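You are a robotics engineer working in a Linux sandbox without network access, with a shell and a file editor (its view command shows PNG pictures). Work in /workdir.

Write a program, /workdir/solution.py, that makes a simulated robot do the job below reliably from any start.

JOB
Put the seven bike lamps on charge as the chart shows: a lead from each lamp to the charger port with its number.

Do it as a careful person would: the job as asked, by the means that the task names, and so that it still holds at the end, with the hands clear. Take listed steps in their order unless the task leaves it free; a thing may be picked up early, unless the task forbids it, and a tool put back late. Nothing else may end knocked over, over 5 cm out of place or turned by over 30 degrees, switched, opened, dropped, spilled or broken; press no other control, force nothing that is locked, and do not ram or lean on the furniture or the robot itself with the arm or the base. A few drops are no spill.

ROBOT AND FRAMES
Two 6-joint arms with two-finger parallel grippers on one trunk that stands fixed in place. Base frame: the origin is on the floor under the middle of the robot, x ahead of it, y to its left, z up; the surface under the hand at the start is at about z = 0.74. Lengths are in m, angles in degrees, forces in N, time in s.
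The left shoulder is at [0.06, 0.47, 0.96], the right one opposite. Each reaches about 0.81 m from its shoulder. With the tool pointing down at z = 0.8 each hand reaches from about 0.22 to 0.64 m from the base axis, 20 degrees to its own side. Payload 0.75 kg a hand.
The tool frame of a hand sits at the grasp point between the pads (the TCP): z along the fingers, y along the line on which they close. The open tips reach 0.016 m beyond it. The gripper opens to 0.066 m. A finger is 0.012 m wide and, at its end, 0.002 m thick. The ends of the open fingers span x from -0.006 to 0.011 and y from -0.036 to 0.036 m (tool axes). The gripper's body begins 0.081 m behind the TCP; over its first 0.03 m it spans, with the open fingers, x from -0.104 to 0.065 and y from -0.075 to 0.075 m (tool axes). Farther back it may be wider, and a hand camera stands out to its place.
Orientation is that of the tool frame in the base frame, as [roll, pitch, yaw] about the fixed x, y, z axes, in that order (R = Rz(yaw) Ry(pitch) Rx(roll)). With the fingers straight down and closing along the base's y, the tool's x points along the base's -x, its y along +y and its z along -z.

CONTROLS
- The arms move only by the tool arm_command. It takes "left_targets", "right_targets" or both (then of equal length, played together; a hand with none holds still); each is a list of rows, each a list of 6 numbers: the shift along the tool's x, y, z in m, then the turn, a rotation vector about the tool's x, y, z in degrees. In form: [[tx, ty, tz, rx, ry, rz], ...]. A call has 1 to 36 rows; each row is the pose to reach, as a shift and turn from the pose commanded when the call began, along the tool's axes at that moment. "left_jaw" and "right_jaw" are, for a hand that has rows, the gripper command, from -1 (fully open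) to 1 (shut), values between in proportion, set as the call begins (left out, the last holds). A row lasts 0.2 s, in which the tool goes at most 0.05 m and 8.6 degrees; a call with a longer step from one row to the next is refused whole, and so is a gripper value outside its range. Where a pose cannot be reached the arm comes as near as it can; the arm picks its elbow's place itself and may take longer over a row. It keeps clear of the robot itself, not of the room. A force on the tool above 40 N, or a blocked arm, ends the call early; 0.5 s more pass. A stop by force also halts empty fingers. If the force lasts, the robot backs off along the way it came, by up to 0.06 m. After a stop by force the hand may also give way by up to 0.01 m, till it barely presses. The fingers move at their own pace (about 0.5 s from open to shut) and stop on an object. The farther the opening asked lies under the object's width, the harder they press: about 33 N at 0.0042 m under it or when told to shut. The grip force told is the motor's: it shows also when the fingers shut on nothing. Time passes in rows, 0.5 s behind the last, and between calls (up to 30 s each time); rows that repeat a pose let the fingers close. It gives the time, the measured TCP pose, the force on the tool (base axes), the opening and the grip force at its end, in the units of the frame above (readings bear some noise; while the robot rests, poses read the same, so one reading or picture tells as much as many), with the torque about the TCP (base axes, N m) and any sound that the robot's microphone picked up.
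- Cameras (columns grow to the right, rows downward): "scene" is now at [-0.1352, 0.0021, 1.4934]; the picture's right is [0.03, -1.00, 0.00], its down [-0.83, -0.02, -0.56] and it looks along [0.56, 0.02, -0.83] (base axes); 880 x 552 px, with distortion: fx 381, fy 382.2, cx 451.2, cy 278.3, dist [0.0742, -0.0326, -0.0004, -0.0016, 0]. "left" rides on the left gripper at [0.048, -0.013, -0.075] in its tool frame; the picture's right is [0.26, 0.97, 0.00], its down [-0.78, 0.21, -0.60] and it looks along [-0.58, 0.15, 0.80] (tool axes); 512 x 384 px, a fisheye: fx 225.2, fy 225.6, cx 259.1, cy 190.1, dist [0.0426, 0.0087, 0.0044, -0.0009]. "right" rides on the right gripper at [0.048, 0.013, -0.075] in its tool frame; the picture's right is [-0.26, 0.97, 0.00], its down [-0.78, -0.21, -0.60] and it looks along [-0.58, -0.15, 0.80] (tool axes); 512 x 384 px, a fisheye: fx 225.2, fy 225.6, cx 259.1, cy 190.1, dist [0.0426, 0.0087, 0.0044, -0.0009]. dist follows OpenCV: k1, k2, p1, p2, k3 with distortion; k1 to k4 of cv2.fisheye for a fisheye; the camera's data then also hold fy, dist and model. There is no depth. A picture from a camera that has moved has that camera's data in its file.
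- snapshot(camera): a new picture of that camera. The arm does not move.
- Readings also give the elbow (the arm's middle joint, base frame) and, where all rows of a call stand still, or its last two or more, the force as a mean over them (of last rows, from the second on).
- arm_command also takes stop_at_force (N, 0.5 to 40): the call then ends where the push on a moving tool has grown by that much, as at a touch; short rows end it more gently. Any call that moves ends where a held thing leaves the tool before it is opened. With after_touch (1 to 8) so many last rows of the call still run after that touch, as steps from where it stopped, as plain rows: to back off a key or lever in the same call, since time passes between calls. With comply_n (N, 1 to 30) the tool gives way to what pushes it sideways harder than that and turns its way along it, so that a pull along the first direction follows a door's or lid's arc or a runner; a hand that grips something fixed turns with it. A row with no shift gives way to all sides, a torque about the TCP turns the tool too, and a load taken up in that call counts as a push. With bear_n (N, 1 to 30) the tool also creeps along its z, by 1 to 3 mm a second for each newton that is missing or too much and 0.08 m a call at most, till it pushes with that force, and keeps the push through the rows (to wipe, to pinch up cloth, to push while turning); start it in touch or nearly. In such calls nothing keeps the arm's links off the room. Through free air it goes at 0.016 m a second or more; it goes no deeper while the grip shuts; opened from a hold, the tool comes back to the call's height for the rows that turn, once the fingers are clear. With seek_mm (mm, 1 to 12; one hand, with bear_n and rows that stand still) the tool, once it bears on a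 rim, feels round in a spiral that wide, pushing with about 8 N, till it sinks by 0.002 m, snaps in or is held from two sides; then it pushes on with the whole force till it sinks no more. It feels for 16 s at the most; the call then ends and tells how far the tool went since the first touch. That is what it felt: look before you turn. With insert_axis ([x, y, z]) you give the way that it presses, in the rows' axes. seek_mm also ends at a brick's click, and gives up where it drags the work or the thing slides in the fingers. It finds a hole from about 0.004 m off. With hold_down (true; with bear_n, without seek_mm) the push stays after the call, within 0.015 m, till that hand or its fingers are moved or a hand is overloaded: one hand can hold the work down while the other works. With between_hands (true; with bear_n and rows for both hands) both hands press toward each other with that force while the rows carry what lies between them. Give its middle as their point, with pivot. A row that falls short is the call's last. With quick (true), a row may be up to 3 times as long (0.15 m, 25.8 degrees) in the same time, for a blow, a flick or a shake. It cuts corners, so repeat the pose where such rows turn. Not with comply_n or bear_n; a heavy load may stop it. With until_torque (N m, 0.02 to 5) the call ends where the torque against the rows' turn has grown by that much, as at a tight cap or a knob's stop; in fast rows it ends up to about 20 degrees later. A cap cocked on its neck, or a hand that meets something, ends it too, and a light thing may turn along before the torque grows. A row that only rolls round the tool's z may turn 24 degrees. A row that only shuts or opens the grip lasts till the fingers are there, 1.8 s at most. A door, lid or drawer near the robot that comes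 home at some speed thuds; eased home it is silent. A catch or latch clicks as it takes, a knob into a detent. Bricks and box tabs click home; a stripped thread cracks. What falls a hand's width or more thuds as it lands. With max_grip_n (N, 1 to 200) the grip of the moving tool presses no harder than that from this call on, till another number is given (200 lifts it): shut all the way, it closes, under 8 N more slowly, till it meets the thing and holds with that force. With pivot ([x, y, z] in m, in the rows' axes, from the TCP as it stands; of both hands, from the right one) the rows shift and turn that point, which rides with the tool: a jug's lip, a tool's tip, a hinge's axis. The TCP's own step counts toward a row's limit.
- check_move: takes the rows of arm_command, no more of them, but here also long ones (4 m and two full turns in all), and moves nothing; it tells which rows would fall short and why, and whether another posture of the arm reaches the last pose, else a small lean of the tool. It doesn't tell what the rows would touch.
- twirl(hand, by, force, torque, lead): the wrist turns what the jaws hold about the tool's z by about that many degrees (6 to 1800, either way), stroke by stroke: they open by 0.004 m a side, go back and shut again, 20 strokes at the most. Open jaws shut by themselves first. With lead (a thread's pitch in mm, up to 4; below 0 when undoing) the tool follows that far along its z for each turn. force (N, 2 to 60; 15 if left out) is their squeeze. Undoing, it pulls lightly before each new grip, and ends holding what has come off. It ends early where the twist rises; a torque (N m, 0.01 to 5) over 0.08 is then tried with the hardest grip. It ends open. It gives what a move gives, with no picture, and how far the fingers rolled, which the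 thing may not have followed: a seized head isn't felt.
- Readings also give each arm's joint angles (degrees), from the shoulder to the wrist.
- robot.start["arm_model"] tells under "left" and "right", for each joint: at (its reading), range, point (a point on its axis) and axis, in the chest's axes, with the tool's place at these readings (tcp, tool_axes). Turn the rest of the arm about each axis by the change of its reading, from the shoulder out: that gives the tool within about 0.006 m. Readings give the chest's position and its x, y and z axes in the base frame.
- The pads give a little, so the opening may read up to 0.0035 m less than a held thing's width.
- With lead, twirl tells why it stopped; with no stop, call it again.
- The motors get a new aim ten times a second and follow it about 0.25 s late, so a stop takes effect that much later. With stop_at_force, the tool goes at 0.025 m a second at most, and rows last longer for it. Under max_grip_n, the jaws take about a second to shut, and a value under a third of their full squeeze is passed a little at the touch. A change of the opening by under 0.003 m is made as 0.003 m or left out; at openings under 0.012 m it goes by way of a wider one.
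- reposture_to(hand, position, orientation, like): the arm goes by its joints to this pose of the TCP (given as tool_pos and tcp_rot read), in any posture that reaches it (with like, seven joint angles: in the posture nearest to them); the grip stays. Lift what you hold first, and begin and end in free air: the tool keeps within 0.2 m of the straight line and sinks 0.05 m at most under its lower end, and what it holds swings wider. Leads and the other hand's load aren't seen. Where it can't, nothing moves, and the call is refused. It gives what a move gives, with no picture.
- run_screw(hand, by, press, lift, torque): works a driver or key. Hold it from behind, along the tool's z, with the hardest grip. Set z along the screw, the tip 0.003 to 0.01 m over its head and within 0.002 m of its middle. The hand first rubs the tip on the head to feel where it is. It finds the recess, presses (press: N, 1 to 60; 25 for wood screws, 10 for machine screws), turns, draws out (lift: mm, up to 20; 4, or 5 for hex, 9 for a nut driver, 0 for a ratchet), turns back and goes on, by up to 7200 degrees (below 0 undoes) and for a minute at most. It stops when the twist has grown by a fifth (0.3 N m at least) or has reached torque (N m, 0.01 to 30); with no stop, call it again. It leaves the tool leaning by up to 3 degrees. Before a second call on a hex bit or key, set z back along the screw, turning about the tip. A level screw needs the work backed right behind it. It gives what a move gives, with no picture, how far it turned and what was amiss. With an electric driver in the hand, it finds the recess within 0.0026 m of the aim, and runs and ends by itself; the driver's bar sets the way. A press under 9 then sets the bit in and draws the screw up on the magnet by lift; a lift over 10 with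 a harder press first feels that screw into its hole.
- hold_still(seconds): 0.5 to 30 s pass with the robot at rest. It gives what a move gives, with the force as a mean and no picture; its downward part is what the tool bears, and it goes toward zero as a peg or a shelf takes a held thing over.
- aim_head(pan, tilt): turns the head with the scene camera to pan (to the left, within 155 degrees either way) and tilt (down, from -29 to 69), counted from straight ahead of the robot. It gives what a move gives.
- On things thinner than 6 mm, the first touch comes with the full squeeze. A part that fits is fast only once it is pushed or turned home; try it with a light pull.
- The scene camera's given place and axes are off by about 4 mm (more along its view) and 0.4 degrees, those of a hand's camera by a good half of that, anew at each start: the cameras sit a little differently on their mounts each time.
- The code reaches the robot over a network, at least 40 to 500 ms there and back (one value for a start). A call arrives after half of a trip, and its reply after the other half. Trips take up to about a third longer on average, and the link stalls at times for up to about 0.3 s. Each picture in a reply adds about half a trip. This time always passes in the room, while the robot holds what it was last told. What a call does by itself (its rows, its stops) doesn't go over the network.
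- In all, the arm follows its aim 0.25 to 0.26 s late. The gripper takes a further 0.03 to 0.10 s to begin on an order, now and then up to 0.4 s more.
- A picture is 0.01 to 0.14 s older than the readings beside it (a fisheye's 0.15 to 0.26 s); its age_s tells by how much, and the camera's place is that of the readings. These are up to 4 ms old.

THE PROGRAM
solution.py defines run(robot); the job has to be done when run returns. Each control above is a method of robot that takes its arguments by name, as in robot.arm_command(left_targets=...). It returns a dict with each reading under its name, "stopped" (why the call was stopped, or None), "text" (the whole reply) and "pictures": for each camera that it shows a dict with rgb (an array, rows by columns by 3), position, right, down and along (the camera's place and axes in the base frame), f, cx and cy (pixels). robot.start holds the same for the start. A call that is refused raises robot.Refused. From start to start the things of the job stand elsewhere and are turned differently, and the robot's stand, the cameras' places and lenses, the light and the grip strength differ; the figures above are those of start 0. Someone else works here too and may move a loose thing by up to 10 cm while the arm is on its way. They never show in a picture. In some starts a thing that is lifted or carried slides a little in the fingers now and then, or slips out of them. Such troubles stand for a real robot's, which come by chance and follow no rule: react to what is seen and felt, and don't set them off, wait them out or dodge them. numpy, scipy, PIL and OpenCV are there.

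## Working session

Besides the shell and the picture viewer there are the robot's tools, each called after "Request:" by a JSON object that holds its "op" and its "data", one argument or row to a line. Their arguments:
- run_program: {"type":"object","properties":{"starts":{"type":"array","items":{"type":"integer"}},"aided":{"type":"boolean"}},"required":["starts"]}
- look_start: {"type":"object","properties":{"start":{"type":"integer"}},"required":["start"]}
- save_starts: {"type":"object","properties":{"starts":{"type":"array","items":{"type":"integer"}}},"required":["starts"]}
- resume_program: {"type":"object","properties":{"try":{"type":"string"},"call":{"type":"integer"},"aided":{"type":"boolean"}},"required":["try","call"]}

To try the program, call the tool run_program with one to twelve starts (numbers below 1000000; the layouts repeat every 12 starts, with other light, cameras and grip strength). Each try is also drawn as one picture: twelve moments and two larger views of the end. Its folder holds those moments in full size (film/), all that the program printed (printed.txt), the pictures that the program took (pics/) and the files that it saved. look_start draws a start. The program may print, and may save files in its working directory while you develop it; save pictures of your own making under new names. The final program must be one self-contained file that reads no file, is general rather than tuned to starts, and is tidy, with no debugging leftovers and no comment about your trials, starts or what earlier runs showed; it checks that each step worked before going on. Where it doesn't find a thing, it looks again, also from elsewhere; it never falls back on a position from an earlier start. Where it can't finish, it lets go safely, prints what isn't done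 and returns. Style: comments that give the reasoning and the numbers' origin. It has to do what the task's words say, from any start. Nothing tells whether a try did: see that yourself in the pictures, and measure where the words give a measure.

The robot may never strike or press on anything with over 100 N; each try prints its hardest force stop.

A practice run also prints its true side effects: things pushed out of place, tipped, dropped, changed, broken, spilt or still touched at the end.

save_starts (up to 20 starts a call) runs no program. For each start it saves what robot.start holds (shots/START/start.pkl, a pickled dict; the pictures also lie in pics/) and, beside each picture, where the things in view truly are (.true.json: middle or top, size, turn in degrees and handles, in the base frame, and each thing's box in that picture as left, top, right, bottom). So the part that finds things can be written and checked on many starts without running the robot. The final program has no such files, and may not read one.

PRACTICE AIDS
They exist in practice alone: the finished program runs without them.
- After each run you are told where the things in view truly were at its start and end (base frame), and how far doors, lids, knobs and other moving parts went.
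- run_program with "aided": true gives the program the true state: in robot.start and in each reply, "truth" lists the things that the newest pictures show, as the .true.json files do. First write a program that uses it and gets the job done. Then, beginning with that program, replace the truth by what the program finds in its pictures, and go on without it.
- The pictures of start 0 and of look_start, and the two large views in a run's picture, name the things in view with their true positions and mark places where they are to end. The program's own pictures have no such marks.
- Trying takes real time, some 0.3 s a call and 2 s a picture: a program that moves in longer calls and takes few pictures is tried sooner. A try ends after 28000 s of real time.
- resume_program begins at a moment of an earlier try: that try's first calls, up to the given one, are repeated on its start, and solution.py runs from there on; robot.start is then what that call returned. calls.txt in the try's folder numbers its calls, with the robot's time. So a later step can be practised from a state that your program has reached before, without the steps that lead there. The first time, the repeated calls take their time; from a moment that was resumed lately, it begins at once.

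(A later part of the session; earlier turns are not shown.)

```bash
cd /workdir && cat src/2_outlines.py src/4_plugs.py
```

```text
# ---------------------------------------------------------------- outlines
def silhouette(camera, solids, p, R):
    """Points along the outline of a union of convex solids: (model points, outward normals in the picture, solid's index)."""
    hulls = []
    for cloud in solids:
        uv = camera.project(p + cloud @ R.T)
        ring = cv2.convexHull(uv.astype(np.float32), returnPoints=False)[:, 0]
        ring = np.r_[ring, ring[0]]
        side = np.diff(uv[ring], axis=0)
        length = np.linalg.norm(side, axis=1) + 1e-9
        hulls.append((cloud[ring], uv[ring], np.stack([side[:, 1], -side[:, 0]], 1) / length[:, None], np.r_[0, np.cumsum(length)]))
    spacing = sum(h[3][-1] for h in hulls) / 110
    parts = []
    for k, (corners, uv, normals, run) in enumerate(hulls):
        s = np.arange(spacing / 2, run[-1], spacing)
        i = np.searchsorted(run, s) - 1
        t = ((s - run[i]) / (run[i + 1] - run[i]))[:, None]
        at = uv[i] + t * (uv[i + 1] - uv[i])
        free = np.ones(len(s), bool)
        for other in hulls[:k] + hulls[k + 1:]:
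            free &= np.einsum('nma,ma->nm', at[:, None] - other[1][None, :-1], other[2]).max(1) > 0.8
        parts.append(((corners[i] + t * (corners[i + 1] - corners[i]))[free], normals[i][free], np.full(free.sum(), k)))
    return [np.concatenate(column) for column in zip(*parts)]

def fit_outline(camera, shade, outline, pose, guess, spread, rounds, faint, pull=0.01):
    """Pose numbers for which the outline runs from low `shade` inside to high outside."""
    rng = np.random.default_rng(0)
    guess, spread = np.array(guess, float), np.array(spread, float)
    x, root = guess, np.diag(spread)
    for round_ in range(rounds):
        if round_ % 2 == 0:
            points, normals, weights = outline(*pose(x))
            def pixels(x):
                p, R = pose(x)
                return camera.project(p + points @ R.T)
            x0, base = x, pixels(x)
            slope = np.stack([(pixels(x + d) - base).ravel() for d in np.diag(spread) * 0.1]) / (0.1 * spread[:, None])
            near = np.round(base + 4 * normals).astype(int).clip(0, np.array(shade.shape[::-1]) - 1)
            level = faint(np.percentile(np.abs(shade[near[:, 1], near[:, 0]]), 65))
        tries = np.vstack([x, x + rng.standard_normal((400 if round_ < 2 else 150, len(x))) @ root])
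        uv = base + ((tries - x0) @ slope).reshape(len(tries), -1, 2)
        reach = np.clip(0.6 * np.linalg.norm(root @ slope) / np.sqrt(2 * len(base)), 1.0, 3.0)
        inner, outer = (cv2.remap(shade, (uv + s * reach * normals).astype(np.float32), None, cv2.INTER_LINEAR) for s in (-1, 1))
        edge = (outer - inner) / np.hypot(outer - inner, level)
        match = edge @ weights / weights.sum()
        best = np.argsort(pull * (((tries - guess) / spread) ** 2).sum(1) - match)[:20]
        rank = np.linspace(1, 0.1, 20) ** 2
        x = rank @ tries[best] / rank.sum()
        root = np.linalg.cholesky(np.cov(tries[best].T) * 1.3 + 0.1 * root.T @ root).T
    return x, match[best[0]]

def finger_outline(gap):
    t = np.linspace(0, 1, 14)[:, None]
    rear, front = np.array([8.1, gap / 2 / MM + 0.1, 16.5]), np.array([-1.8, gap / 2 / MM - 0.2, 15.9])
    corners = [rear + 25 * np.array([0.2, 0.43, -1]), rear, front, front + 25 * np.array([-0.34, 0.09, -1])]
    edges = [a + (b - a) * (0.08 + 0.84 * t) for a, b in zip(corners, corners[1:])]
    return [edge * [1, side, 1] * MM for side in (1, -1) for edge in edges]

def find_mount(camera, gap):
    """`camera` is given in tool axes. Its shift (mm, own axes) that puts the fingers where it sees them."""
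    edges = finger_outline(gap)
    normals = []
    for k, edge in enumerate(edges):
        along = np.gradient(camera.project(edge), axis=0)
        normals.append((-1 if k < 3 else 1) * along[:, ::-1] * [1, -1] / np.linalg.norm(along, axis=1)[:, None])
    points, normals = np.vstack(edges), np.vstack(normals)
    shift, match = fit_outline(camera, cv2.GaussianBlur(camera.grey, (0, 0), 0.7), lambda p, R: (points, normals, np.ones(len(points))),
                                  lambda x: (-camera.R @ x * MM, np.eye(3)), [0, 0, 0], [1.6, 1.6, 3.5], rounds=10, faint=lambda ground: 0.35 * ground + 2, pull=0.003)
    return camera.R @ shift, match

def finger_solids(gap):
    wedge = [(8.1, 0, 16.4), (-1.8, 0, 16), (8.1, 1, 16.4), (-1.8, 1, 16), (21, 4, -50), (21, 28, -50), (-24, 4, -50), (-24, 9, -50)]
    root = [(x, y, z) for x, z in ((20, -38), (26, -43), (29, -50), (29, -80), (-30, -80), (-22, -50)) for y in (5, 28)]
    return [(np.array(solid) + [0, gap / 2 / MM, 0]) * [1, side, 1] * MM for solid in (wedge, root) for side in (1, -1)]

def cover(camera, solids, p, R, grow):
    """The pixels that the solids hide, widened by `grow` pixels."""
    mask = np.zeros(camera.grey.shape, np.uint8)
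    for cloud in solids:
        between = (cloud[:, None] + cloud[None]).reshape(-1, 3) / 2 if len(cloud) < 20 else cloud
        ring = cv2.convexHull(np.round(camera.project(p + between @ R.T) * 16).astype(np.int32))
        cv2.fillConvexPoly(mask, ring, 1, shift=4)
    return cv2.dilate(mask, cv2.getStructuringElement(cv2.MORPH_ELLIPSE, (2 * grow + 1,) * 2))

def open_view(camera, gap):
    """1 where a hand's picture shows the room, 0 on its fingers and outside the fisheye's circle."""
    v, u = np.indices(camera.grey.shape)
    inside = np.hypot(u - camera.c[0], v - camera.c[1]) < 1.12 * camera.f[0]
    return (inside & (cover(camera, finger_solids(gap), np.zeros(3), np.eye(3), 1) == 0)).astype(np.float32)

# ---------------------------------------------------------------- plugs
def block(length, width, height, radius):
    a = np.radians([0, 30, 60, 90])
    octant = np.array([[np.cos(u) * np.cos(v), np.sin(u) * np.cos(v), np.sin(v)] for v in a[:3] for u in a] + [[0, 0, 1]])
    signs = np.array(list(itertools.product((1, -1), repeat=3)))
    return (signs[:, None] * (np.array([length, width, height]) / 2 - radius + radius * octant)).reshape(-1, 3) * MM

def drum(*rings):
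    a = np.radians(np.arange(0, 360, 15))
    return np.vstack([np.c_[np.full(len(a), x), d / 2 * np.cos(a), d / 2 * np.sin(a)] for x, d in rings]) * MM

BODY = 26 * MM

class Kind:
    def __init__(self, name, white, width, height, tongue):
        self.name, self.white = name, white
        self.width, self.height, self.tongue = width * MM, height * MM, tongue * MM
        self.wall = (2 if width == height else height / 2 - 1) * MM
        self.tip = np.array([BODY / 2 + self.tongue, 0, 0])
        body = drum((-13, width - 1), (-12.5, width), (12.5, width), (13, width - 1)) if width == height else block(26.4, width, height, 1.7)
        self.nose = block(2 * tongue, width * 0.67, 4.5, 0.5) + [BODY / 2, 0, 0]
        self.solids = [body, drum((-13, 7.6), (-23, 5.6)), drum((-23, 3.6), (-29, 3.6))]
        self.on_edge = Kind(name, white, height, width, tongue) if width > height else None

    def fits(self, gap):
        """Whether the fingers' opening is that of this plug held by its sides; the pads give by 1.3 mm."""
        return abs(gap + 1.3 * MM - self.width) < 0.9 * MM

BLACK_WIDE, ROUND = Kind('black wide', False, 18, 10, 9), Kind('round', False, 11.8, 11.8, 9.5)
WHITE_WIDE, SMALL = Kind('white wide', True, 18, 10, 9), Kind('small flat', True, 13, 9, 7)
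KINDS = (BLACK_WIDE, ROUND, WHITE_WIDE, SMALL)
MATE = {BLACK_WIDE: ROUND, ROUND: BLACK_WIDE, WHITE_WIDE: SMALL, SMALL: WHITE_WIDE}

def lying(kind, place):
    return np.array([place[0], place[1], TABLE + kind.height / 2]), turn('z', place[2])

def faintness(camera, white, ground):
    """The step in brightness under which an edge counts for little: a shadow's slope, or noise."""
    return np.clip(0.4 * (camera.brightest - ground), 3, 0.09 * ground + 3) if white else 0.18 * ground + 2

def fit_plug(camera, kind, pose, guess, spread, rounds=7):
    """Pose numbers of a plug, and how well the picture bears its outline out (0 to 1)."""
    def outline(p, R):
        points, normals, _ = silhouette(camera, kind.solids, p, R)
        return points, normals, camera.sample((p + points @ R.T)[None], camera.clear)[0] + 1e-4
    return fit_outline(camera, camera.shade[kind.white], outline, pose, guess, spread, rounds, faint=functools.partial(faintness, camera, kind.white))

def fit_lying(camera, kind, place, spread=(3 * MM, 3 * MM, 9), rounds=7):
    return fit_plug(camera, kind, functools.partial(lying, kind), place, spread, rounds)

def resting(kind, x):
    """The pose of a plug that its cable props up or has rolled over, from [x, y, heading, pitch, roll]."""
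    R = turn('z', x[2]) @ turn('y', x[3]) @ turn('x', x[4])
    return np.array([x[0], x[1], TABLE - min((solid @ R[2]).min() for solid in (kind.solids[0], kind.nose))]), R

def fit_resting(camera, kind, place):
    starts = itertools.product((0, 18), (0, 45, 90, -45) if kind.on_edge else (0,))
    return max((fit_plug(camera, kind, functools.partial(resting, kind), [*place, *tilt], (2.5 * MM, 2.5 * MM, 6, 8, 15), 10) for tilt in starts), key=lambda fit: fit[1])

def table_level(camera, image, p, R):
    """The table's brightness round a plug, with the black cables that cross there left out."""
    around = p + np.array([(30 * np.cos(a), 24 * np.sin(a), -5) for a in np.arange(0, 6.2, 0.2)]) * MM @ R.T
    ring = np.r_[camera.sample(around[None], image)[camera.sample(around[None], camera.clear) > 0.5], 1]
    return np.percentile(ring[ring >= 0.7 * np.percentile(ring, 85)], 60)

def surface(camera, kind, place):
    """What a plug's surface adds to the credit of its outline: bare table between two cables has that outline too."""
    (p, R), level, half = lying(kind, place), np.abs(camera.shade[kind.white]), kind.width / 2 - 2.5 * MM
    table = table_level(camera, level, p, R)
    body = camera.sample(p + np.array([[(x * MM, y, 0) for y in np.linspace(-half, half, 5)] for x in range(-10, 11, 2)]) @ R.T, level)
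    tail = np.median(camera.sample(p + np.outer(np.arange(-27, -13, 2) * MM, R[:, 0])[None], level))
    if kind.white:
        body, tail = (np.array([np.percentile(body, 25), tail]) - table) / faintness(camera, True, table)
        return -np.clip(0.35 * (1.6 - body), 0, 0.5) - np.clip(0.2 * (0.8 - tail), 0, 0.15)
    uneven = np.abs(np.diff(body, axis=0)).mean() / table
    return np.clip(0.11 - 6.8 * uneven, -0.2, 0.06) - 0.5 * np.clip(min(np.median(body), tail) / table - 0.6, 0, 1)

def credit(camera, kind, place):
    """How sure it is that such a plug lies there (0 to 1)."""
    p, R = lying(kind, place)
    def look(local, image):
        return camera.sample((p + np.array(local, float) * MM @ R.T)[None], image)[0]
    rgb, table = np.median(look([(x, 0, 3) for x in range(-10, 11, 4)], camera.rgb), axis=0), table_level(camera, camera.grey, p, R)
    hidden = look([(x, y, 0) for x in (-29, 0, 22) for y in (-7, 7)], camera.clear).min() < 0.5
    if hidden or np.ptp(rgb) > 0.25 * rgb.max() + 12 or (rgb.mean() > table + 2) != kind.white:
        return 0.0
    points, normals, solid = silhouette(camera, kind.solids, p, R)
    uv, shade = camera.project(p + points @ R.T), camera.shade[kind.white]
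    def level(at):
        return cv2.remap(shade, at[None].astype(np.float32), None, cv2.INTER_LINEAR)[0]
    nose = np.diff(camera.project(p + np.outer([0, kind.tongue + 2 * MM], R[:, 0])), axis=0)[0]
    facing, body, left = normals @ nose / np.linalg.norm(nose), solid == 0, points[:, 1] > 0
    inner, outer = np.minimum(level(uv - 0.4 * normals), level(uv - 1.2 * normals)), level(uv + 1.2 * normals)
    outer = np.where(facing > 0.7, np.maximum(outer, level(uv + nose)), outer)
    edge = (outer - inner) / np.hypot(outer - inner, faintness(camera, kind.white, table))
    sides = body & (np.abs(facing) < 0.7)
    means = np.array([edge[part].mean() for part in (body & (facing > 0.7), body & (facing < -0.7), sides & left, sides & ~left, ~body) if part.sum() > 1])
    slant = np.linalg.norm((p - camera.p)[:2]) / (camera.p[2] - p[2])
    return 0.65 * means.mean() + 0.35 * means.min() - 0.3 * max(slant - 0.75, 0) + surface(camera, kind, place)

class TopView:
    """A hand's picture laid flat at the plugs' mid-height, on a grid in the base's x and y."""
    STEP, MARGIN, TILE = 1.4 * MM, 23, 50

    def __init__(self, camera, station):
        self.camera, span = camera, 1.1 * (camera.p[2] - TABLE)
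        run = np.arange(-span - 0.11, span + 0.11, self.STEP)
        X, Y = np.meshgrid(camera.p[0] + run, camera.p[1] + run, indexing='ij')
        self.points = np.stack([X, Y, np.full_like(X, TABLE + 5 * MM)], -1)
        self.clear = camera.sample(self.points, camera.clear) > 0.99
        self.seen = (cv2.erode(self.clear.astype(np.uint8), np.ones((15, 15))) > 0) \
            & (np.hypot(X - camera.p[0], Y - camera.p[1]) < span) & (station.local(self.points)[..., 0] < 0) & (X > 0.19)

    def slopes(self, white):
        level = cv2.GaussianBlur(self.camera.sample(self.points, self.camera.shade[white]), (0, 0), 0.6)
        slope = np.stack(np.gradient(level), -1) * 2.2 * self.clear[..., None]
        return slope / np.hypot(np.linalg.norm(slope, axis=2), faintness(self.camera, white, cv2.blur(np.abs(level), (41, 41))))[..., None]

    def search(self, kind):
        """For each cell the best agreement of the slopes with the plug's outline, and the heading that gives it."""
        best, heading = np.zeros(self.seen.shape, np.float32), np.zeros(self.seen.shape)
        slopes, m, tile = self.slopes(kind.white), self.MARGIN, self.TILE
        from_above = types.SimpleNamespace(project=lambda P: P[:, :2] / MM)
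        points, normals, solid = (column[::2] for column in silhouette(from_above, kind.solids, np.zeros(3), np.eye(3)))
        wall = np.where(solid == 0, kind.wall, 0)[:, None]
        compass = np.array([heading_vector(10 * k)[:2] for k in range(36)], np.float32)
        facing = (normals @ compass.T).argmax(1)
        rows, columns = np.nonzero(self.seen)
        for i, j in itertools.product(range(rows.min(), rows.max(), tile), range(columns.min(), columns.max(), tile)):
            box = np.s_[i:i + tile, j:j + tile]
            if not self.seen[box].any():
                continue
            ray = self.points[i + tile // 2, j + tile // 2] - self.camera.p
            slant = -ray[:2] / ray[2]
            along = np.tensordot(compass, slopes[i - m:i + tile + m, j - m:j + tile + m], (1, 2))
            windows = np.lib.stride_tricks.sliding_window_view(along, (tile, tile), (1, 2))
            scores = []
            for k in range(36):
                out = (facing + k) % 36
                at = points[:, :2] @ turn('z', 10 * k)[:2, :2].T + np.sign(compass[out] @ slant)[:, None] * wall * slant
                scores.append(windows[(out, *np.round(at / self.STEP + m).astype(int).T)].mean(0))
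            best[box], heading[box] = np.max(scores, 0), 10 * np.argmax(scores, 0)
        return best * self.seen, heading

Sighting = collections.namedtuple('Sighting', 'kind place credit')

def sighting(camera, kind, place, on_edge=False):
    """A plug fitted near `place`. One on its edge is rare and gets less credit."""
    shape = kind.on_edge if on_edge else kind
    place, _ = fit_lying(camera, shape, place, (1.3 * MM, 1.3 * MM, 4), 4)
    return Sighting(kind, np.r_[place[:2], wrap(place[2])], credit(camera, shape, place) - 0.08 * on_edge)

def find_plugs(camera, station):
    """The plugs that lie on the table in a hand's picture, each read as both kinds of its colour."""
    top, found = TopView(camera, station), []
    for kind in KINDS if top.seen.any() else ():
        best, heading = top.search(kind)
        for i, j in np.argwhere((best > 0.4) & (best == cv2.dilate(best, np.ones((11, 11))))):
            place = [*top.points[i, j, :2], heading[i, j]]
            if credit(camera, kind, place) > 0.15:
                found.append(sighting(camera, kind, place))
    found += [sighting(camera, MATE[one.kind], one.place) for one in distinct(found) if one.credit > 0.5]
    return [one for one in found if one.credit > 0.5]

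def gather(found):
    """Sightings grouped by the thing that they are of, the best first. Half a wide plug passes for a narrow one, so width counts."""
    things = []
    for one in sorted(found, key=lambda one: -one.credit - 8 * one.kind.width):
        thing = next((thing for thing in things if np.linalg.norm(one.place[:2] - thing[0].place[:2]) < 11 * MM), None)
        if thing:
            thing.append(one)
        else:
            things.append([one])
    return things

def distinct(found):
    return [thing[0] for thing in gather(found)]

def fit_held(camera, kind, held, spread):
    """`camera` and the plug's pose `held` are in tool axes. Spread: along, across, up (mm), pitch, yaw."""
    def pose(x):
        return held[0] + held[1] @ x[:3] * MM, held[1] @ turn('y', x[3]) @ turn('z', x[4])
    x, match = fit_plug(camera, kind, pose, np.zeros(5), spread, 10)
    log('   held', kind.name, 'match %.2f' % match, x)  #DEV
    return pose(x), match

def clutter(camera):
    """1 on the pixels that are blacker or whiter than the table round them: cables and plugs."""
    level, weight = -camera.shade[True], camera.clear + 1e-6
    filled = np.where(camera.clear > 0.5, level, cv2.blur(level * weight, (61, 61)) / cv2.blur(weight, (61, 61)))
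    ground = cv2.medianBlur(filled.clip(0, 255).astype(np.uint8), 61).astype(np.float32)
    ridge = cv2.morphologyEx(filled, cv2.MORPH_TOPHAT, np.ones((15, 15)))
    white = np.minimum(ridge, level - ground) > 1.2 * faintness(camera, True, ground) + 2
    return ((level < 0.55 * ground) | white).astype(np.float32) * camera.clear
```

View /workdir/start0/pics/000_scene.png

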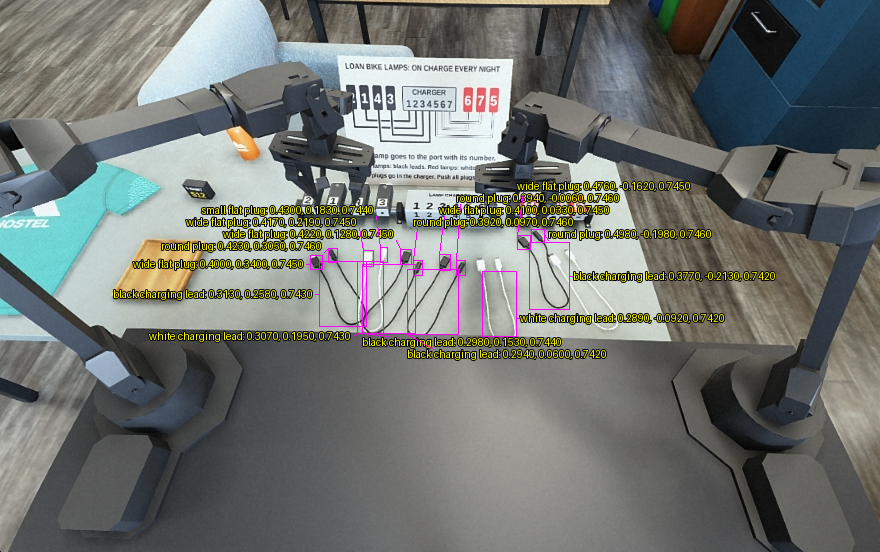

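```bash
cd /workdir && cat lg.sh land2.py summ.py; grep -E "plan|ROOM|ready|shift|HOIST|== connect|spot|END|CHECK|DOUBT|moved" runs/022_start110/log.txt | cut -c1-170
```

```text
#!/bin/sh
# lg.sh run start from to [extra grep -v]
awk -v a=$3 -v b=$4 '{n=substr($0,1,4)+0} n>=a && n<=b' runs/$1_start$2/log.txt | grep -v "held\|  see\|${5:-zzzz}" | sed 's/np.float64//g; s/Grip(toe=\([-0-9.(]\{1,7\}\)[^,]*, opening=\(.\{5\}\)[^,]*,/G(\1 \2/; s/backward=//' | cut -c1-${W:-200}
import glob,re,numpy as np,sys,pickle,dev as D
from core import read_pose,from_rotvec,TABLE
def nums(s): return [np.array(list(map(float,g.split()))) for g in re.findall(r'\[([-0-9.e+ ]+)\]',s)]
MATE={'black wide':'round','round':'black wide','white wide':'small flat','small flat':'white wide'}
rows=[]
for d in sorted(sum((glob.glob('runs/%s_*'%r) for r in sys.argv[1:]),[])):
    L=open(d+'/log.txt').read().split('\n'); Rec=D.load(d)
    for i,l in enumerate(L):
        m=re.search(r'HOIST (.*) ([\d.]+) True',l)
        if not m: continue
        kind=m[1]; place=nums([x for x in L[:i] if ' spot ' in x][-1])[0]
        hv=[x for x in L[:i] if ' hover ' in x][-1]; frm=nums(hv)[1]; hand=hv.split()[2]
        cl=[x for x in L[:i] if ' clear ' in x][-1]; lean=float(re.search(r'lean=(\d+)',cl)[1])
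        gap=float([x for x in L[:i] if ' take ' in x][-1].split()[-1])
        bad=any('STOP' in x or 'HEARD' in x or 'SHORT' in x for x in L[i+1:i+3])
        if bad or 'backward=True' in cl or not (abs(gap-{'black wide':16.8,'white wide':16.8,'round':10.4,'small flat':11.9}[kind])<0.7): continue
        got=None
        for x in L[i+1:i+14]:
            if 'moved '+MATE[kind] in x:
                a,b=nums(x)[:2]
                if abs(a[0]-place[0]+35)<12 and abs(abs(a[1]-place[1])-55)<16 and a[2]==0: got=b; break
        if got is None: continue
        k=int(l[:4]); poses=[]
        for e in Rec[k:k+3]:
            if e[0]!='arm_command': break
            rw=np.array(e[1][hand+'_targets']); p,R=read_pose(e[2],hand)
            R0=R@from_rotvec(rw[-1,3:]).T; p0=p-R0@rw[-1,:3]
            poses+=[(p0+R0@r[:3],R0@from_rotvec(r[3:])) for r in rw]
        z=np.array([p[2] for p,_ in poses])-TABLE
        j=max(np.nonzero(z>0.40)[0]); p,R=poses[j]
        nose=R@np.array([-np.cos(np.radians(lean)),0,np.sin(np.radians(lean))])
        rows.append((kind,d[-3:],k,hand[0],frm[1],place,got,p*1000,nose))
    del Rec
pickle.dump(rows,open('/tmp/land.pkl','wb'))
for r in sorted(rows,key=lambda r:(r[0],r[8][1])):
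    print('%-10s %s %4d %s travel %4.0f to y %4.0f nose (%5.2f %5.2f %5.2f) got-tcp (%4.0f,%4.0f) got-place (%4.0f %4.0f %4.0f)'%(*r[:4],r[5][1]-r[4],r[5][1],*r[8],*(r[6][:2]-r[7][:2]),*(r[6]-r[5]*[1,1,0])))
import sys,glob,re
K={'black wide':'Bw','white wide':'Ww','round':'R','small flat':'S'}
for d in sorted(glob.glob('runs/%s_*'%sys.argv[1])):
    if len(sys.argv)>2 and d.split('start')[-1] not in sys.argv[2:]: continue
    out=[]
    for l in open(d+'/log.txt'):
        m=re.search(r'== connect (.*) socket (\d+) attempt (\d+) t ([\d.]+)',l)
        if m: out.append('\n  %s %s%s:'%(m[4].split('.')[0],K[m[1]],m[2]) if m[3]=='0' else '|'); continue
        if '-- shift' in l: out.append('sh'+[v for k,v in K.items() if k in l][0])
        elif ' take ' in l: out.append('g'+l.split()[-1])
        elif 'PROBE' in l: out.append('SNAP' if 'PROBE snap' in l else 'o')
        elif 'BEAR' in l: out.append('b')
        elif 'DRIVE' in l: out.append('d')
        elif 'SHORT' in l: out.append('SHORT')
        elif 'NO RESYNC' in l: out.append('NORESYNC')
        elif l[5:].startswith('END') or 'Traceback' in l: out.append(l[5:].strip())
        elif 'ROOM' in l: out.append('\n  room')
        elif ' tip ' in l: out.append('TIP')
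        elif l[5:].startswith('CHECK'): out.append('CHECK')
        elif 'SEEK' in l: out.append('SNAP' if 'SEEK snap' in l else 'k')
        elif ' press ' in l: out.append('p')
        elif 'HEARD' in l and 'snap' in l: out.append('!')
        elif 'HEARD' in l: out.append(l.split()[-1])
        elif 'regrip' in l: out.append('rg')
        elif 'spot' in l: out.append('lay')
        elif 'PUT OFF' in l or 'DOUBT' in l: out.append(l[5:].strip())
        elif 'hover' in l and float(re.search(r'match (-?[\d.]+)',l)[1])<0.5: out.append('nohover')
        elif ' view ' in l: out.append('v')
    s=' '.join(out).replace('! SNAP','K!').replace('v v','vv').replace('v v','vv').replace('p p','pp').replace('p p','pp').replace('p !','p!').replace('! p','p!').replace('! d','d!').replace('d d','dd').replace('d d','dd').replace('o d','od')
    print(d.split('_')[-1],s.replace('\n ',' ;'))
  28 plan [('b', 0.13, 1), ('b', 0.05, 3), ('b', -0.15, 4), ('b', 0.38, 2), ('w', -0.04, 6), ('w', -0.25, 7), ('w', 0.24, 5)]
  28 ROOM white wide stray 0.4968278223770878 [array([437.7, 241.3, -12.4]), array([427.5, 200.8, -11.3])]
  30 -- shift ['white wide', 'small flat'] 0.4968278223770878 t 41.8
  37 spot 0.3 [442.6 528.    0. ]
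  37 HOIST white wide 0 True
  45    moved small flat [407.6 468.    0. ] [461.1 462.7  -8.9] 0.88
  47 ready? black wide [array([453.9, 130.6,  -3.7]), array([451.2,  88.3,  -5.6])] False False False
  47 == connect round socket 8 attempt 0 t 73.9 real 319
  67 == connect black wide socket 0 attempt 0 t 113.2 real 548
  69    moved black wide [454.4 130.6  -3.4] [446.7 151.2 -61.1] 0.72
  91 plan [('b', 0.05, 3), ('b', -0.15, 4), ('b', 0.38, 2), ('w', -0.04, 6), ('w', -0.25, 7), ('w', 0.53, 5)]
  93 ready? black wide [array([438.5,  47.7,  16.7]), array([450.9,   7. ,  13.9])] False False False
  93 == connect round socket 10 attempt 0 t 149.0 real 747
 113 == connect black wide socket 2 attempt 0 t 176.8 real 902
 115    moved black wide [438.3  47.7  17.1] [440.8  58.8 -60.5] 0.76
 137 plan [('b', -0.15, 4), ('b', 0.38, 2), ('w', -0.04, 6), ('w', -0.26, 7), ('w', 0.53, 5)]
 140 ready? black wide [array([ 449.2, -149.3,   29. ]), array([ 470.2, -185.6,   29.2])] False True True
 140 -- shift ['black wide', 'round'] None t 216.0
 147 spot 7.9 [402.6  36.    0. ]
 147 HOIST black wide 0 True
 161    moved round [367.6 -24.    0. ] [430.8 -20.    2.9] 0.90
 161    moved white wide [ 400.6 -255.3  -26.5] [ 451.3 -170.9   -0.7] 0.93
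 163 ready? black wide [array([404.7,  34.2,  -0.9]), array([432. , -19.8,   1.5])] False False False
 163 == connect round socket 9 attempt 0 t 254.4 real 1228
 184 == connect black wide socket 3 attempt 0 t 294.2 real 1413
 186    moved black wide [405.1  34.4  -1.5] [414.1  49.6 -60.3] 0.69
 191 spot 7.2 [382.6  44.    0. ]
 198 == connect black wide socket 3 attempt 1 t 319.5 real 1539
 202    moved black wide [382.6  44.    0. ] [367.2  43.4 -74. ] 0.67
 207 spot 6.9 [418.6  32.    0. ]
 214 == connect black wide socket 3 attempt 2 t 346.2 real 1654
 216    moved black wide [418.6  32.    0. ] [429.6  48.8 -37.8] 0.78
 239 plan [('b', 0.38, 2), ('w', -0.04, 6), ('w', -0.17, 7), ('w', 0.53, 5)]
 241 ready? black wide [array([455.4, 386.1,  13.4]), array([466.5, 346.1,  10.3])] False False False
 241 == connect black wide socket 1 attempt 0 t 383.1 real 1843
 265 == connect round socket 7 attempt 0 t 417.6 real 1997
 267    moved round [466.8 344.8  10.4] [469.5 324.3  50.4] 0.88
 267 -- shift ['round'] None t 420.3
 272 spot 2.3 [322.6 188.    0. ]
 277 == connect round socket 7 attempt 1 t 439.2 real 2119
 279    moved round [396.6 287.7  53. ] [423.8 305.6  60.3] 0.87
 298 plan [('w', -0.04, 6), ('w', -0.17, 7), ('w', 0.53, 5)]
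 298 ROOM white wide  -0.2281712286239965 [array([ 450.6, -172.3,   -1.8]), array([ 380.8, -292.5,  -28.2])]
 301 -- shift ['white wide', 'small flat'] -0.2281712286239965 t 483.0
 306 spot 0.9 [ 442.6 -192.     0. ]
 306 HOIST white wide 0 True
 314 ready? white wide [array([467.3, -42.5,  11. ]), array([477. , -83.6,  11.1])] False False False
 314 == connect small flat socket 11 attempt 0 t 506.1 real 2576
 338 == connect white wide socket 5 attempt 0 t 536.1 real 2710
 361 plan [('w', -0.19, 7), ('w', 0.53, 5)]
 363 ready? white wide [array([ 445.6, -191.3,    0.8]), array([ 407.6, -252. ,    0. ])] False False False
 363 == connect white wide socket 6 attempt 0 t 567.8 real 2841
 386 == connect small flat socket 12 attempt 0 t 597.1 real 2988
 388    moved small flat [ 407.6 -252.     0. ] [ 403.9 -162.6  -11.1] 0.93
 390 -- shift ['small flat'] None t 602.0
 395 spot 0.5 [ 430.6 -112.     0. ]
 400 == connect small flat socket 12 attempt 1 t 614.7 real 3075
 423 plan [('w', 0.53, 5)]
 426 ready? white wide [array([444.9, 526. ,  -0.2]), array([462.5, 463.9,  -7.9])] False False True
 426 -- shift ['white wide', 'small flat'] None t 648.7
 433 spot 9.5 [402.6 -36.    0. ]
 433 HOIST small flat 0 True
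 441    moved white wide [367.6  24.    0. ] [390.5 140.1  28.7] 0.95
 441    moved small flat [402.6 -36.    0. ] [404.1 -28.   -3.3] 0.91
 441 ready? white wide [array([390.5, 140.1,  28.7]), array([404.1, -28. ,  -3.3])] False False True
 441 -- shift ['white wide', 'small flat'] None t 681.4
 448 spot 6.3 [402.6   0.    0. ]
 448 HOIST white wide 0 True
 456    moved white wide [402.6   0.    0. ] [396.5   4.8  -9.8] 0.91
 456    moved small flat [367.6 -60.    0. ] [398.4 -47.8   2.7] 0.89
 456 ready? white wide [array([396.5,   4.8,  -9.8]), array([398.4, -47.8,   2.7])] False False False
 456 == connect small flat socket 13 attempt 0 t 709.9 real 3578
 480 == connect white wide socket 4 attempt 0 t 745.2 real 3715
 482    moved white wide [397.3   5.1  -9.2] [406.5  -9.5  63.3] 0.90
 503 plan []
 503 CHECK
 518 DOUBTFUL black wide 0
 522 END 14 sim 801 real 3953
```

```bash
cd /workdir && python land2.py 2>&1 | head -70; cat exp6.py | head -60; cat fuzz.py | head -120
```

```text
HOIST = 0.45
class Exp(Job):
    def easy_way(self, hand, points, R0, R1):
        """Poses through `points`, from attitude R0 to R1, the tool leaning and turning on the way as the arm's reach asks."""
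        points = [p for p, _ in between([(p, R0) for p in points], 0.06, 360)]
        swing = to_rotvec(R0.T @ R1)
        changes = np.array(list(itertools.product(range(-45, 46, 15), range(0, 61, 12))))
        jumps = (((changes[:, None] - changes[None]) / [15, 12]) ** 2).sum(2)
        plain = np.abs(changes).sum(1).argmin()
        cost, ways = np.where(np.arange(len(changes)) == plain, 0, np.inf), [[] for _ in changes]
        for k, p in enumerate(points):
            R = R0 @ from_rotvec(swing * (k + 1) / len(points))
            poses = [(p, turn('z', yaw) @ R @ turn('y', -lean)) for yaw, lean in changes]
            before = (cost + 0.3 * jumps).argmin(1)
            cost = (cost + 0.3 * jumps).min(1) + [hand.strain(*pose) for pose in poses] + np.abs(changes).sum(1) / 200
            ways = [ways[i] + [pose] for i, pose in zip(before, poses)]
        return cost[plain], ways[plain]

    def relocate(s, hand, plug, place, landing, swing):
        kind = plug.kind
        s.find(plug)
        options = []
        for lean in (10, 18, 26, 34):
            grip = Grip(5 * MM, kind.width + 9 * MM, lean, False)
            p, R = grip_pose(on_table(plug.place), plug.place[2], grip)
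            if not s.blocked(p, R, grip.opening):
                options.append((hand.strain(p, R) + hand.strain(*grip_pose(on_table(place), place[2], grip)) + ((lean - 22) / 12) ** 2, grip))
        cost, grip = min(options, key=lambda o: o[0], default=(np.inf, None))
        if np.isinf(cost): log('NOREACH'); return
        camera = s.hover(hand, plug, grip)
        if camera is None: return
        grip = s.clearest(camera, plug, [grip._replace(toe=toe * MM, opening=kind.width + more * MM) for toe in (5, 11, -1, 16, -14) for more in (14, 9, 5)])[0]
        if s.take(hand, plug, grip) is None: return
        (p, R), (to, R_to) = hand.pose(), grip_pose(on_table(place), place[2], grip)
        back, face = -heading_vector(plug.place[2]), s.station.origin[0]
        first = p + 0.012 * UP + 0.02 * back
        top = np.array([min(p[0] - 0.02, face - 0.09), p[1], TABLE + HOIST])
        over = np.array([landing[0] + 0.02, landing[1], TABLE + HOIST])
        mid = np.array([landing[0] - swing, (landing[1] + to[1]) / 2, TABLE + 0.2])
        pts = [first, top, over, over - 0.07 * UP, mid, to + [-0.3 * swing, 0, 0.07], to + 0.02 * UP]
        cost, poses = s.easy_way(hand, pts, R, R_to)
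        log('HOIST', kind.name, 'cost %.1f' % cost, 'swing', swing, 'landing', landing * 1000, 'to', place * [1e3, 1e3, 1])
        if np.isinf(cost):
            s.let_go(hand, grip.opening); return
        at = lambda point: [i for i, (q, _) in enumerate(poses) if np.allclose(q, point)][0] + 1
        cuts = [0, at(top), at(over), at(mid), len(poses)]
        poses[0:0] = []
        for n, (a, b) in enumerate(zip(cuts, cuts[1:])):
            if b > a: hand.move(*(([(first, R)] if n == 0 else []) + poses[a:b]), step=0.03)
            if n < 3:
                s.robot.snapshot(camera='scene')
                log('  stage', n, 'gap %.1f' % (hand.gap() * 1000), 't', hand.reply['time'])
        hand.move((to + MM * UP, R_to), step=0.006, free=False)
        s.let_go(hand, kind.width + 8 * MM)
        plug.place, plug.partner.place = place, np.r_[landing, place[2]]
        plug.dragged = plug.partner.dragged = True
        hand.park()
        s.robot.snapshot(camera='scene')
        s.find(plug.partner)
"""Kinematic mock robot + random perception, to shake coding errors out of the control flow."""
import sys, time, pickle, importlib.util, collections; sys.path.insert(0,'/workdir')
import numpy as np, dev
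from scipy.spatial.transform import Rotation
spec=importlib.util.spec_from_file_location('sol',sys.argv[3] if len(sys.argv)>3 else '/workdir/solution.py'); m=importlib.util.module_from_spec(spec); spec.loader.exec_module(m)
start=pickle.load(open('/workdir/shots/0/start.pkl','rb'))
class Mock:
    Refused=dev.Refused
    def __init__(s,rng,bad):
        s.start=start; s.rng=rng; s.bad=bad; s.r={k:v for k,v in start.items() if k!='pictures'}; s.r['time']=0; s.pose={h:m.read_pose(start,h) for h in ('left','right')}; s.kind=None; s.n=0
    def arm_command(s,**k):
        h='left' if 'left_targets' in k else 'right'; rows=np.array(k[h+'_targets']); assert 1<=len(rows)<=36 and np.isfinite(rows).all()
        prev=np.zeros(6)
        for row in rows:
            assert np.linalg.norm(row[:3]-prev[:3])<=0.05 and np.linalg.norm(m.to_rotvec(m.from_rotvec(prev[3:]).T@m.from_rotvec(row[3:])))<=8.6; prev=row
        p,R=s.pose[h]; p,R=p+R@rows[-1,:3],R@m.from_rotvec(rows[-1,3:]); r=dict(s.r); r.pop('heard',None); r['stopped']=None; s.n+=1
        if h+'_jaw' in k:
            j=k[h+'_jaw']; assert -1<=j<=1; g=(1-j)/2*0.066
            if g==0: g=s.kind.width-0.0012 if s.rng.random()>s.bad*.5 else s.rng.choice([0,0.0024,s.kind.height-0.0012,0.0105,s.kind.width+0.001,0.025])
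            r[h+'_finger_gap']=g
        elif 0<r[h+'_finger_gap']<0.0175 and s.rng.random()<s.bad*.03: r[h+'_finger_gap']=0; r['stopped']='slip'
        if 'bear_n' in k and 'seek_mm' not in k:
            if s.rng.random()>s.bad: p=p+[0.006,-0.0015*(1 if h=='left' else -1),0]
        elif 'seek_mm' in k:
            if s.rng.random()>s.bad*.5: p=p+[0.008,-0.002*(1 if h=='left' else -1),0]; r['stopped']='sank'
            if s.rng.random()>s.bad*1.5: r['heard']='snap'; r['stopped']='sank'
        elif 'stop_at_force' in k: r['stopped']='force'; p,R=s.pose[h]
        elif sys._getframe(4).f_code.co_name=='press' and sys._getframe(4).f_locals['direction'][0]>=0 and len(rows)>8:
            p,R=s.pose[h]; p=p+[0.004,0,0]; r['stopped']='blocked'
            if s.rng.random()>s.bad*1.8: r['heard']='snap'
        r['text']='out of reach row 1' if s.rng.random()<s.bad*.02 else ''
        s.pose[h]=p,R; r[h+'_tool_pos']=p.tolist(); r[h+'_tcp_rot']=Rotation.from_matrix(R).as_euler('xyz',degrees=True).tolist(); r['time']+=0.2*len(rows)+.7; s.r=r
        return r
    def snapshot(s,camera): return {'pictures':start['pictures']}
    def aim_head(s,**k): return s.r
RAW=m.Camera(start['pictures']['left'])
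def trial(seed):
    rng=np.random.default_rng(seed); bad=[0,0.2,0.5][seed%3]; robot=Mock(rng,bad)
    def look(s,station,skip=(),least=1):
        p,R=s.pose(); s.marks=list(range(10)); return RAW.placed(p+R@s.model.mount_p,R@s.model.mount_R)
    m.Hand.look=look
    J=m.Job
    def survey(s):
        s.ports=np.array([1,0,3,2,5,6,4]); s.leads=[]
        for w,y in zip((0,1,0,0,1,0,1),(.35,.24,.14,.04,-.06,-.15,-.27)):
            x,h=rng.uniform(.39,.49),rng.uniform(-35,35)
            a,b=m.Plug(m.WHITE_WIDE if w else m.BLACK_WIDE,np.array([x,y,h])),m.Plug(m.SMALL if w else m.ROUND,np.array([x,y-.04,h])); a.partner,b.partner=b,a; s.leads.append((a,b))
    def find_station(s): s.station=m.Station(.52,.01,0); s.numbers=m.Numbers(s.station)
    def locate(s,plug,everywhere=False):
        robot.kind=plug.kind; s.from_above(min(plug.place[0],.46),plug.place[1],.19)
        for plug in [q for q in (plug,plug.partner) if q.adrift and not q.seated]: plug.place=plug.place+rng.normal(size=3)*[.01,.02,20+80*bad]; plug.place[0]=min(plug.place[0],.49); plug.place[2]=m.wrap(plug.place[2]); plug.adrift=0
        return rng.random()>bad*.05
    J.look_down=lambda s,x,y,h=.19: s.from_above(x,y,h)
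    J.survey,J.find_station,J.locate=survey,find_station,locate
    def fit_plug(camera,kind,pose,guess,spread,rounds=7): robot.kind=kind; return np.array(guess,float),0.9 if rng.random()>bad*.3 else 0.3
    m.fit_plug=fit_plug; m.clutter=lambda c:np.zeros_like(c.grey)
    if hasattr(m,'dev'): m.dev.begin=lambda r:r
    if len(sys.argv)>4: m.log=lambda *a: print(*a) if str(a[0])[:4] in ('HOIS','read','NORE','GIVE','plan','ROOM','== c','-- s','spot','PUT ') else None
    m.run(robot); print('seed',seed,'bad',bad,'calls',robot.n,'sim %.0f'%robot.r['time'])
for seed in range(int(sys.argv[1]),int(sys.argv[2])):
    t=time.time(); trial(seed); print('  cpu %.0f'%(time.time()-t))
```

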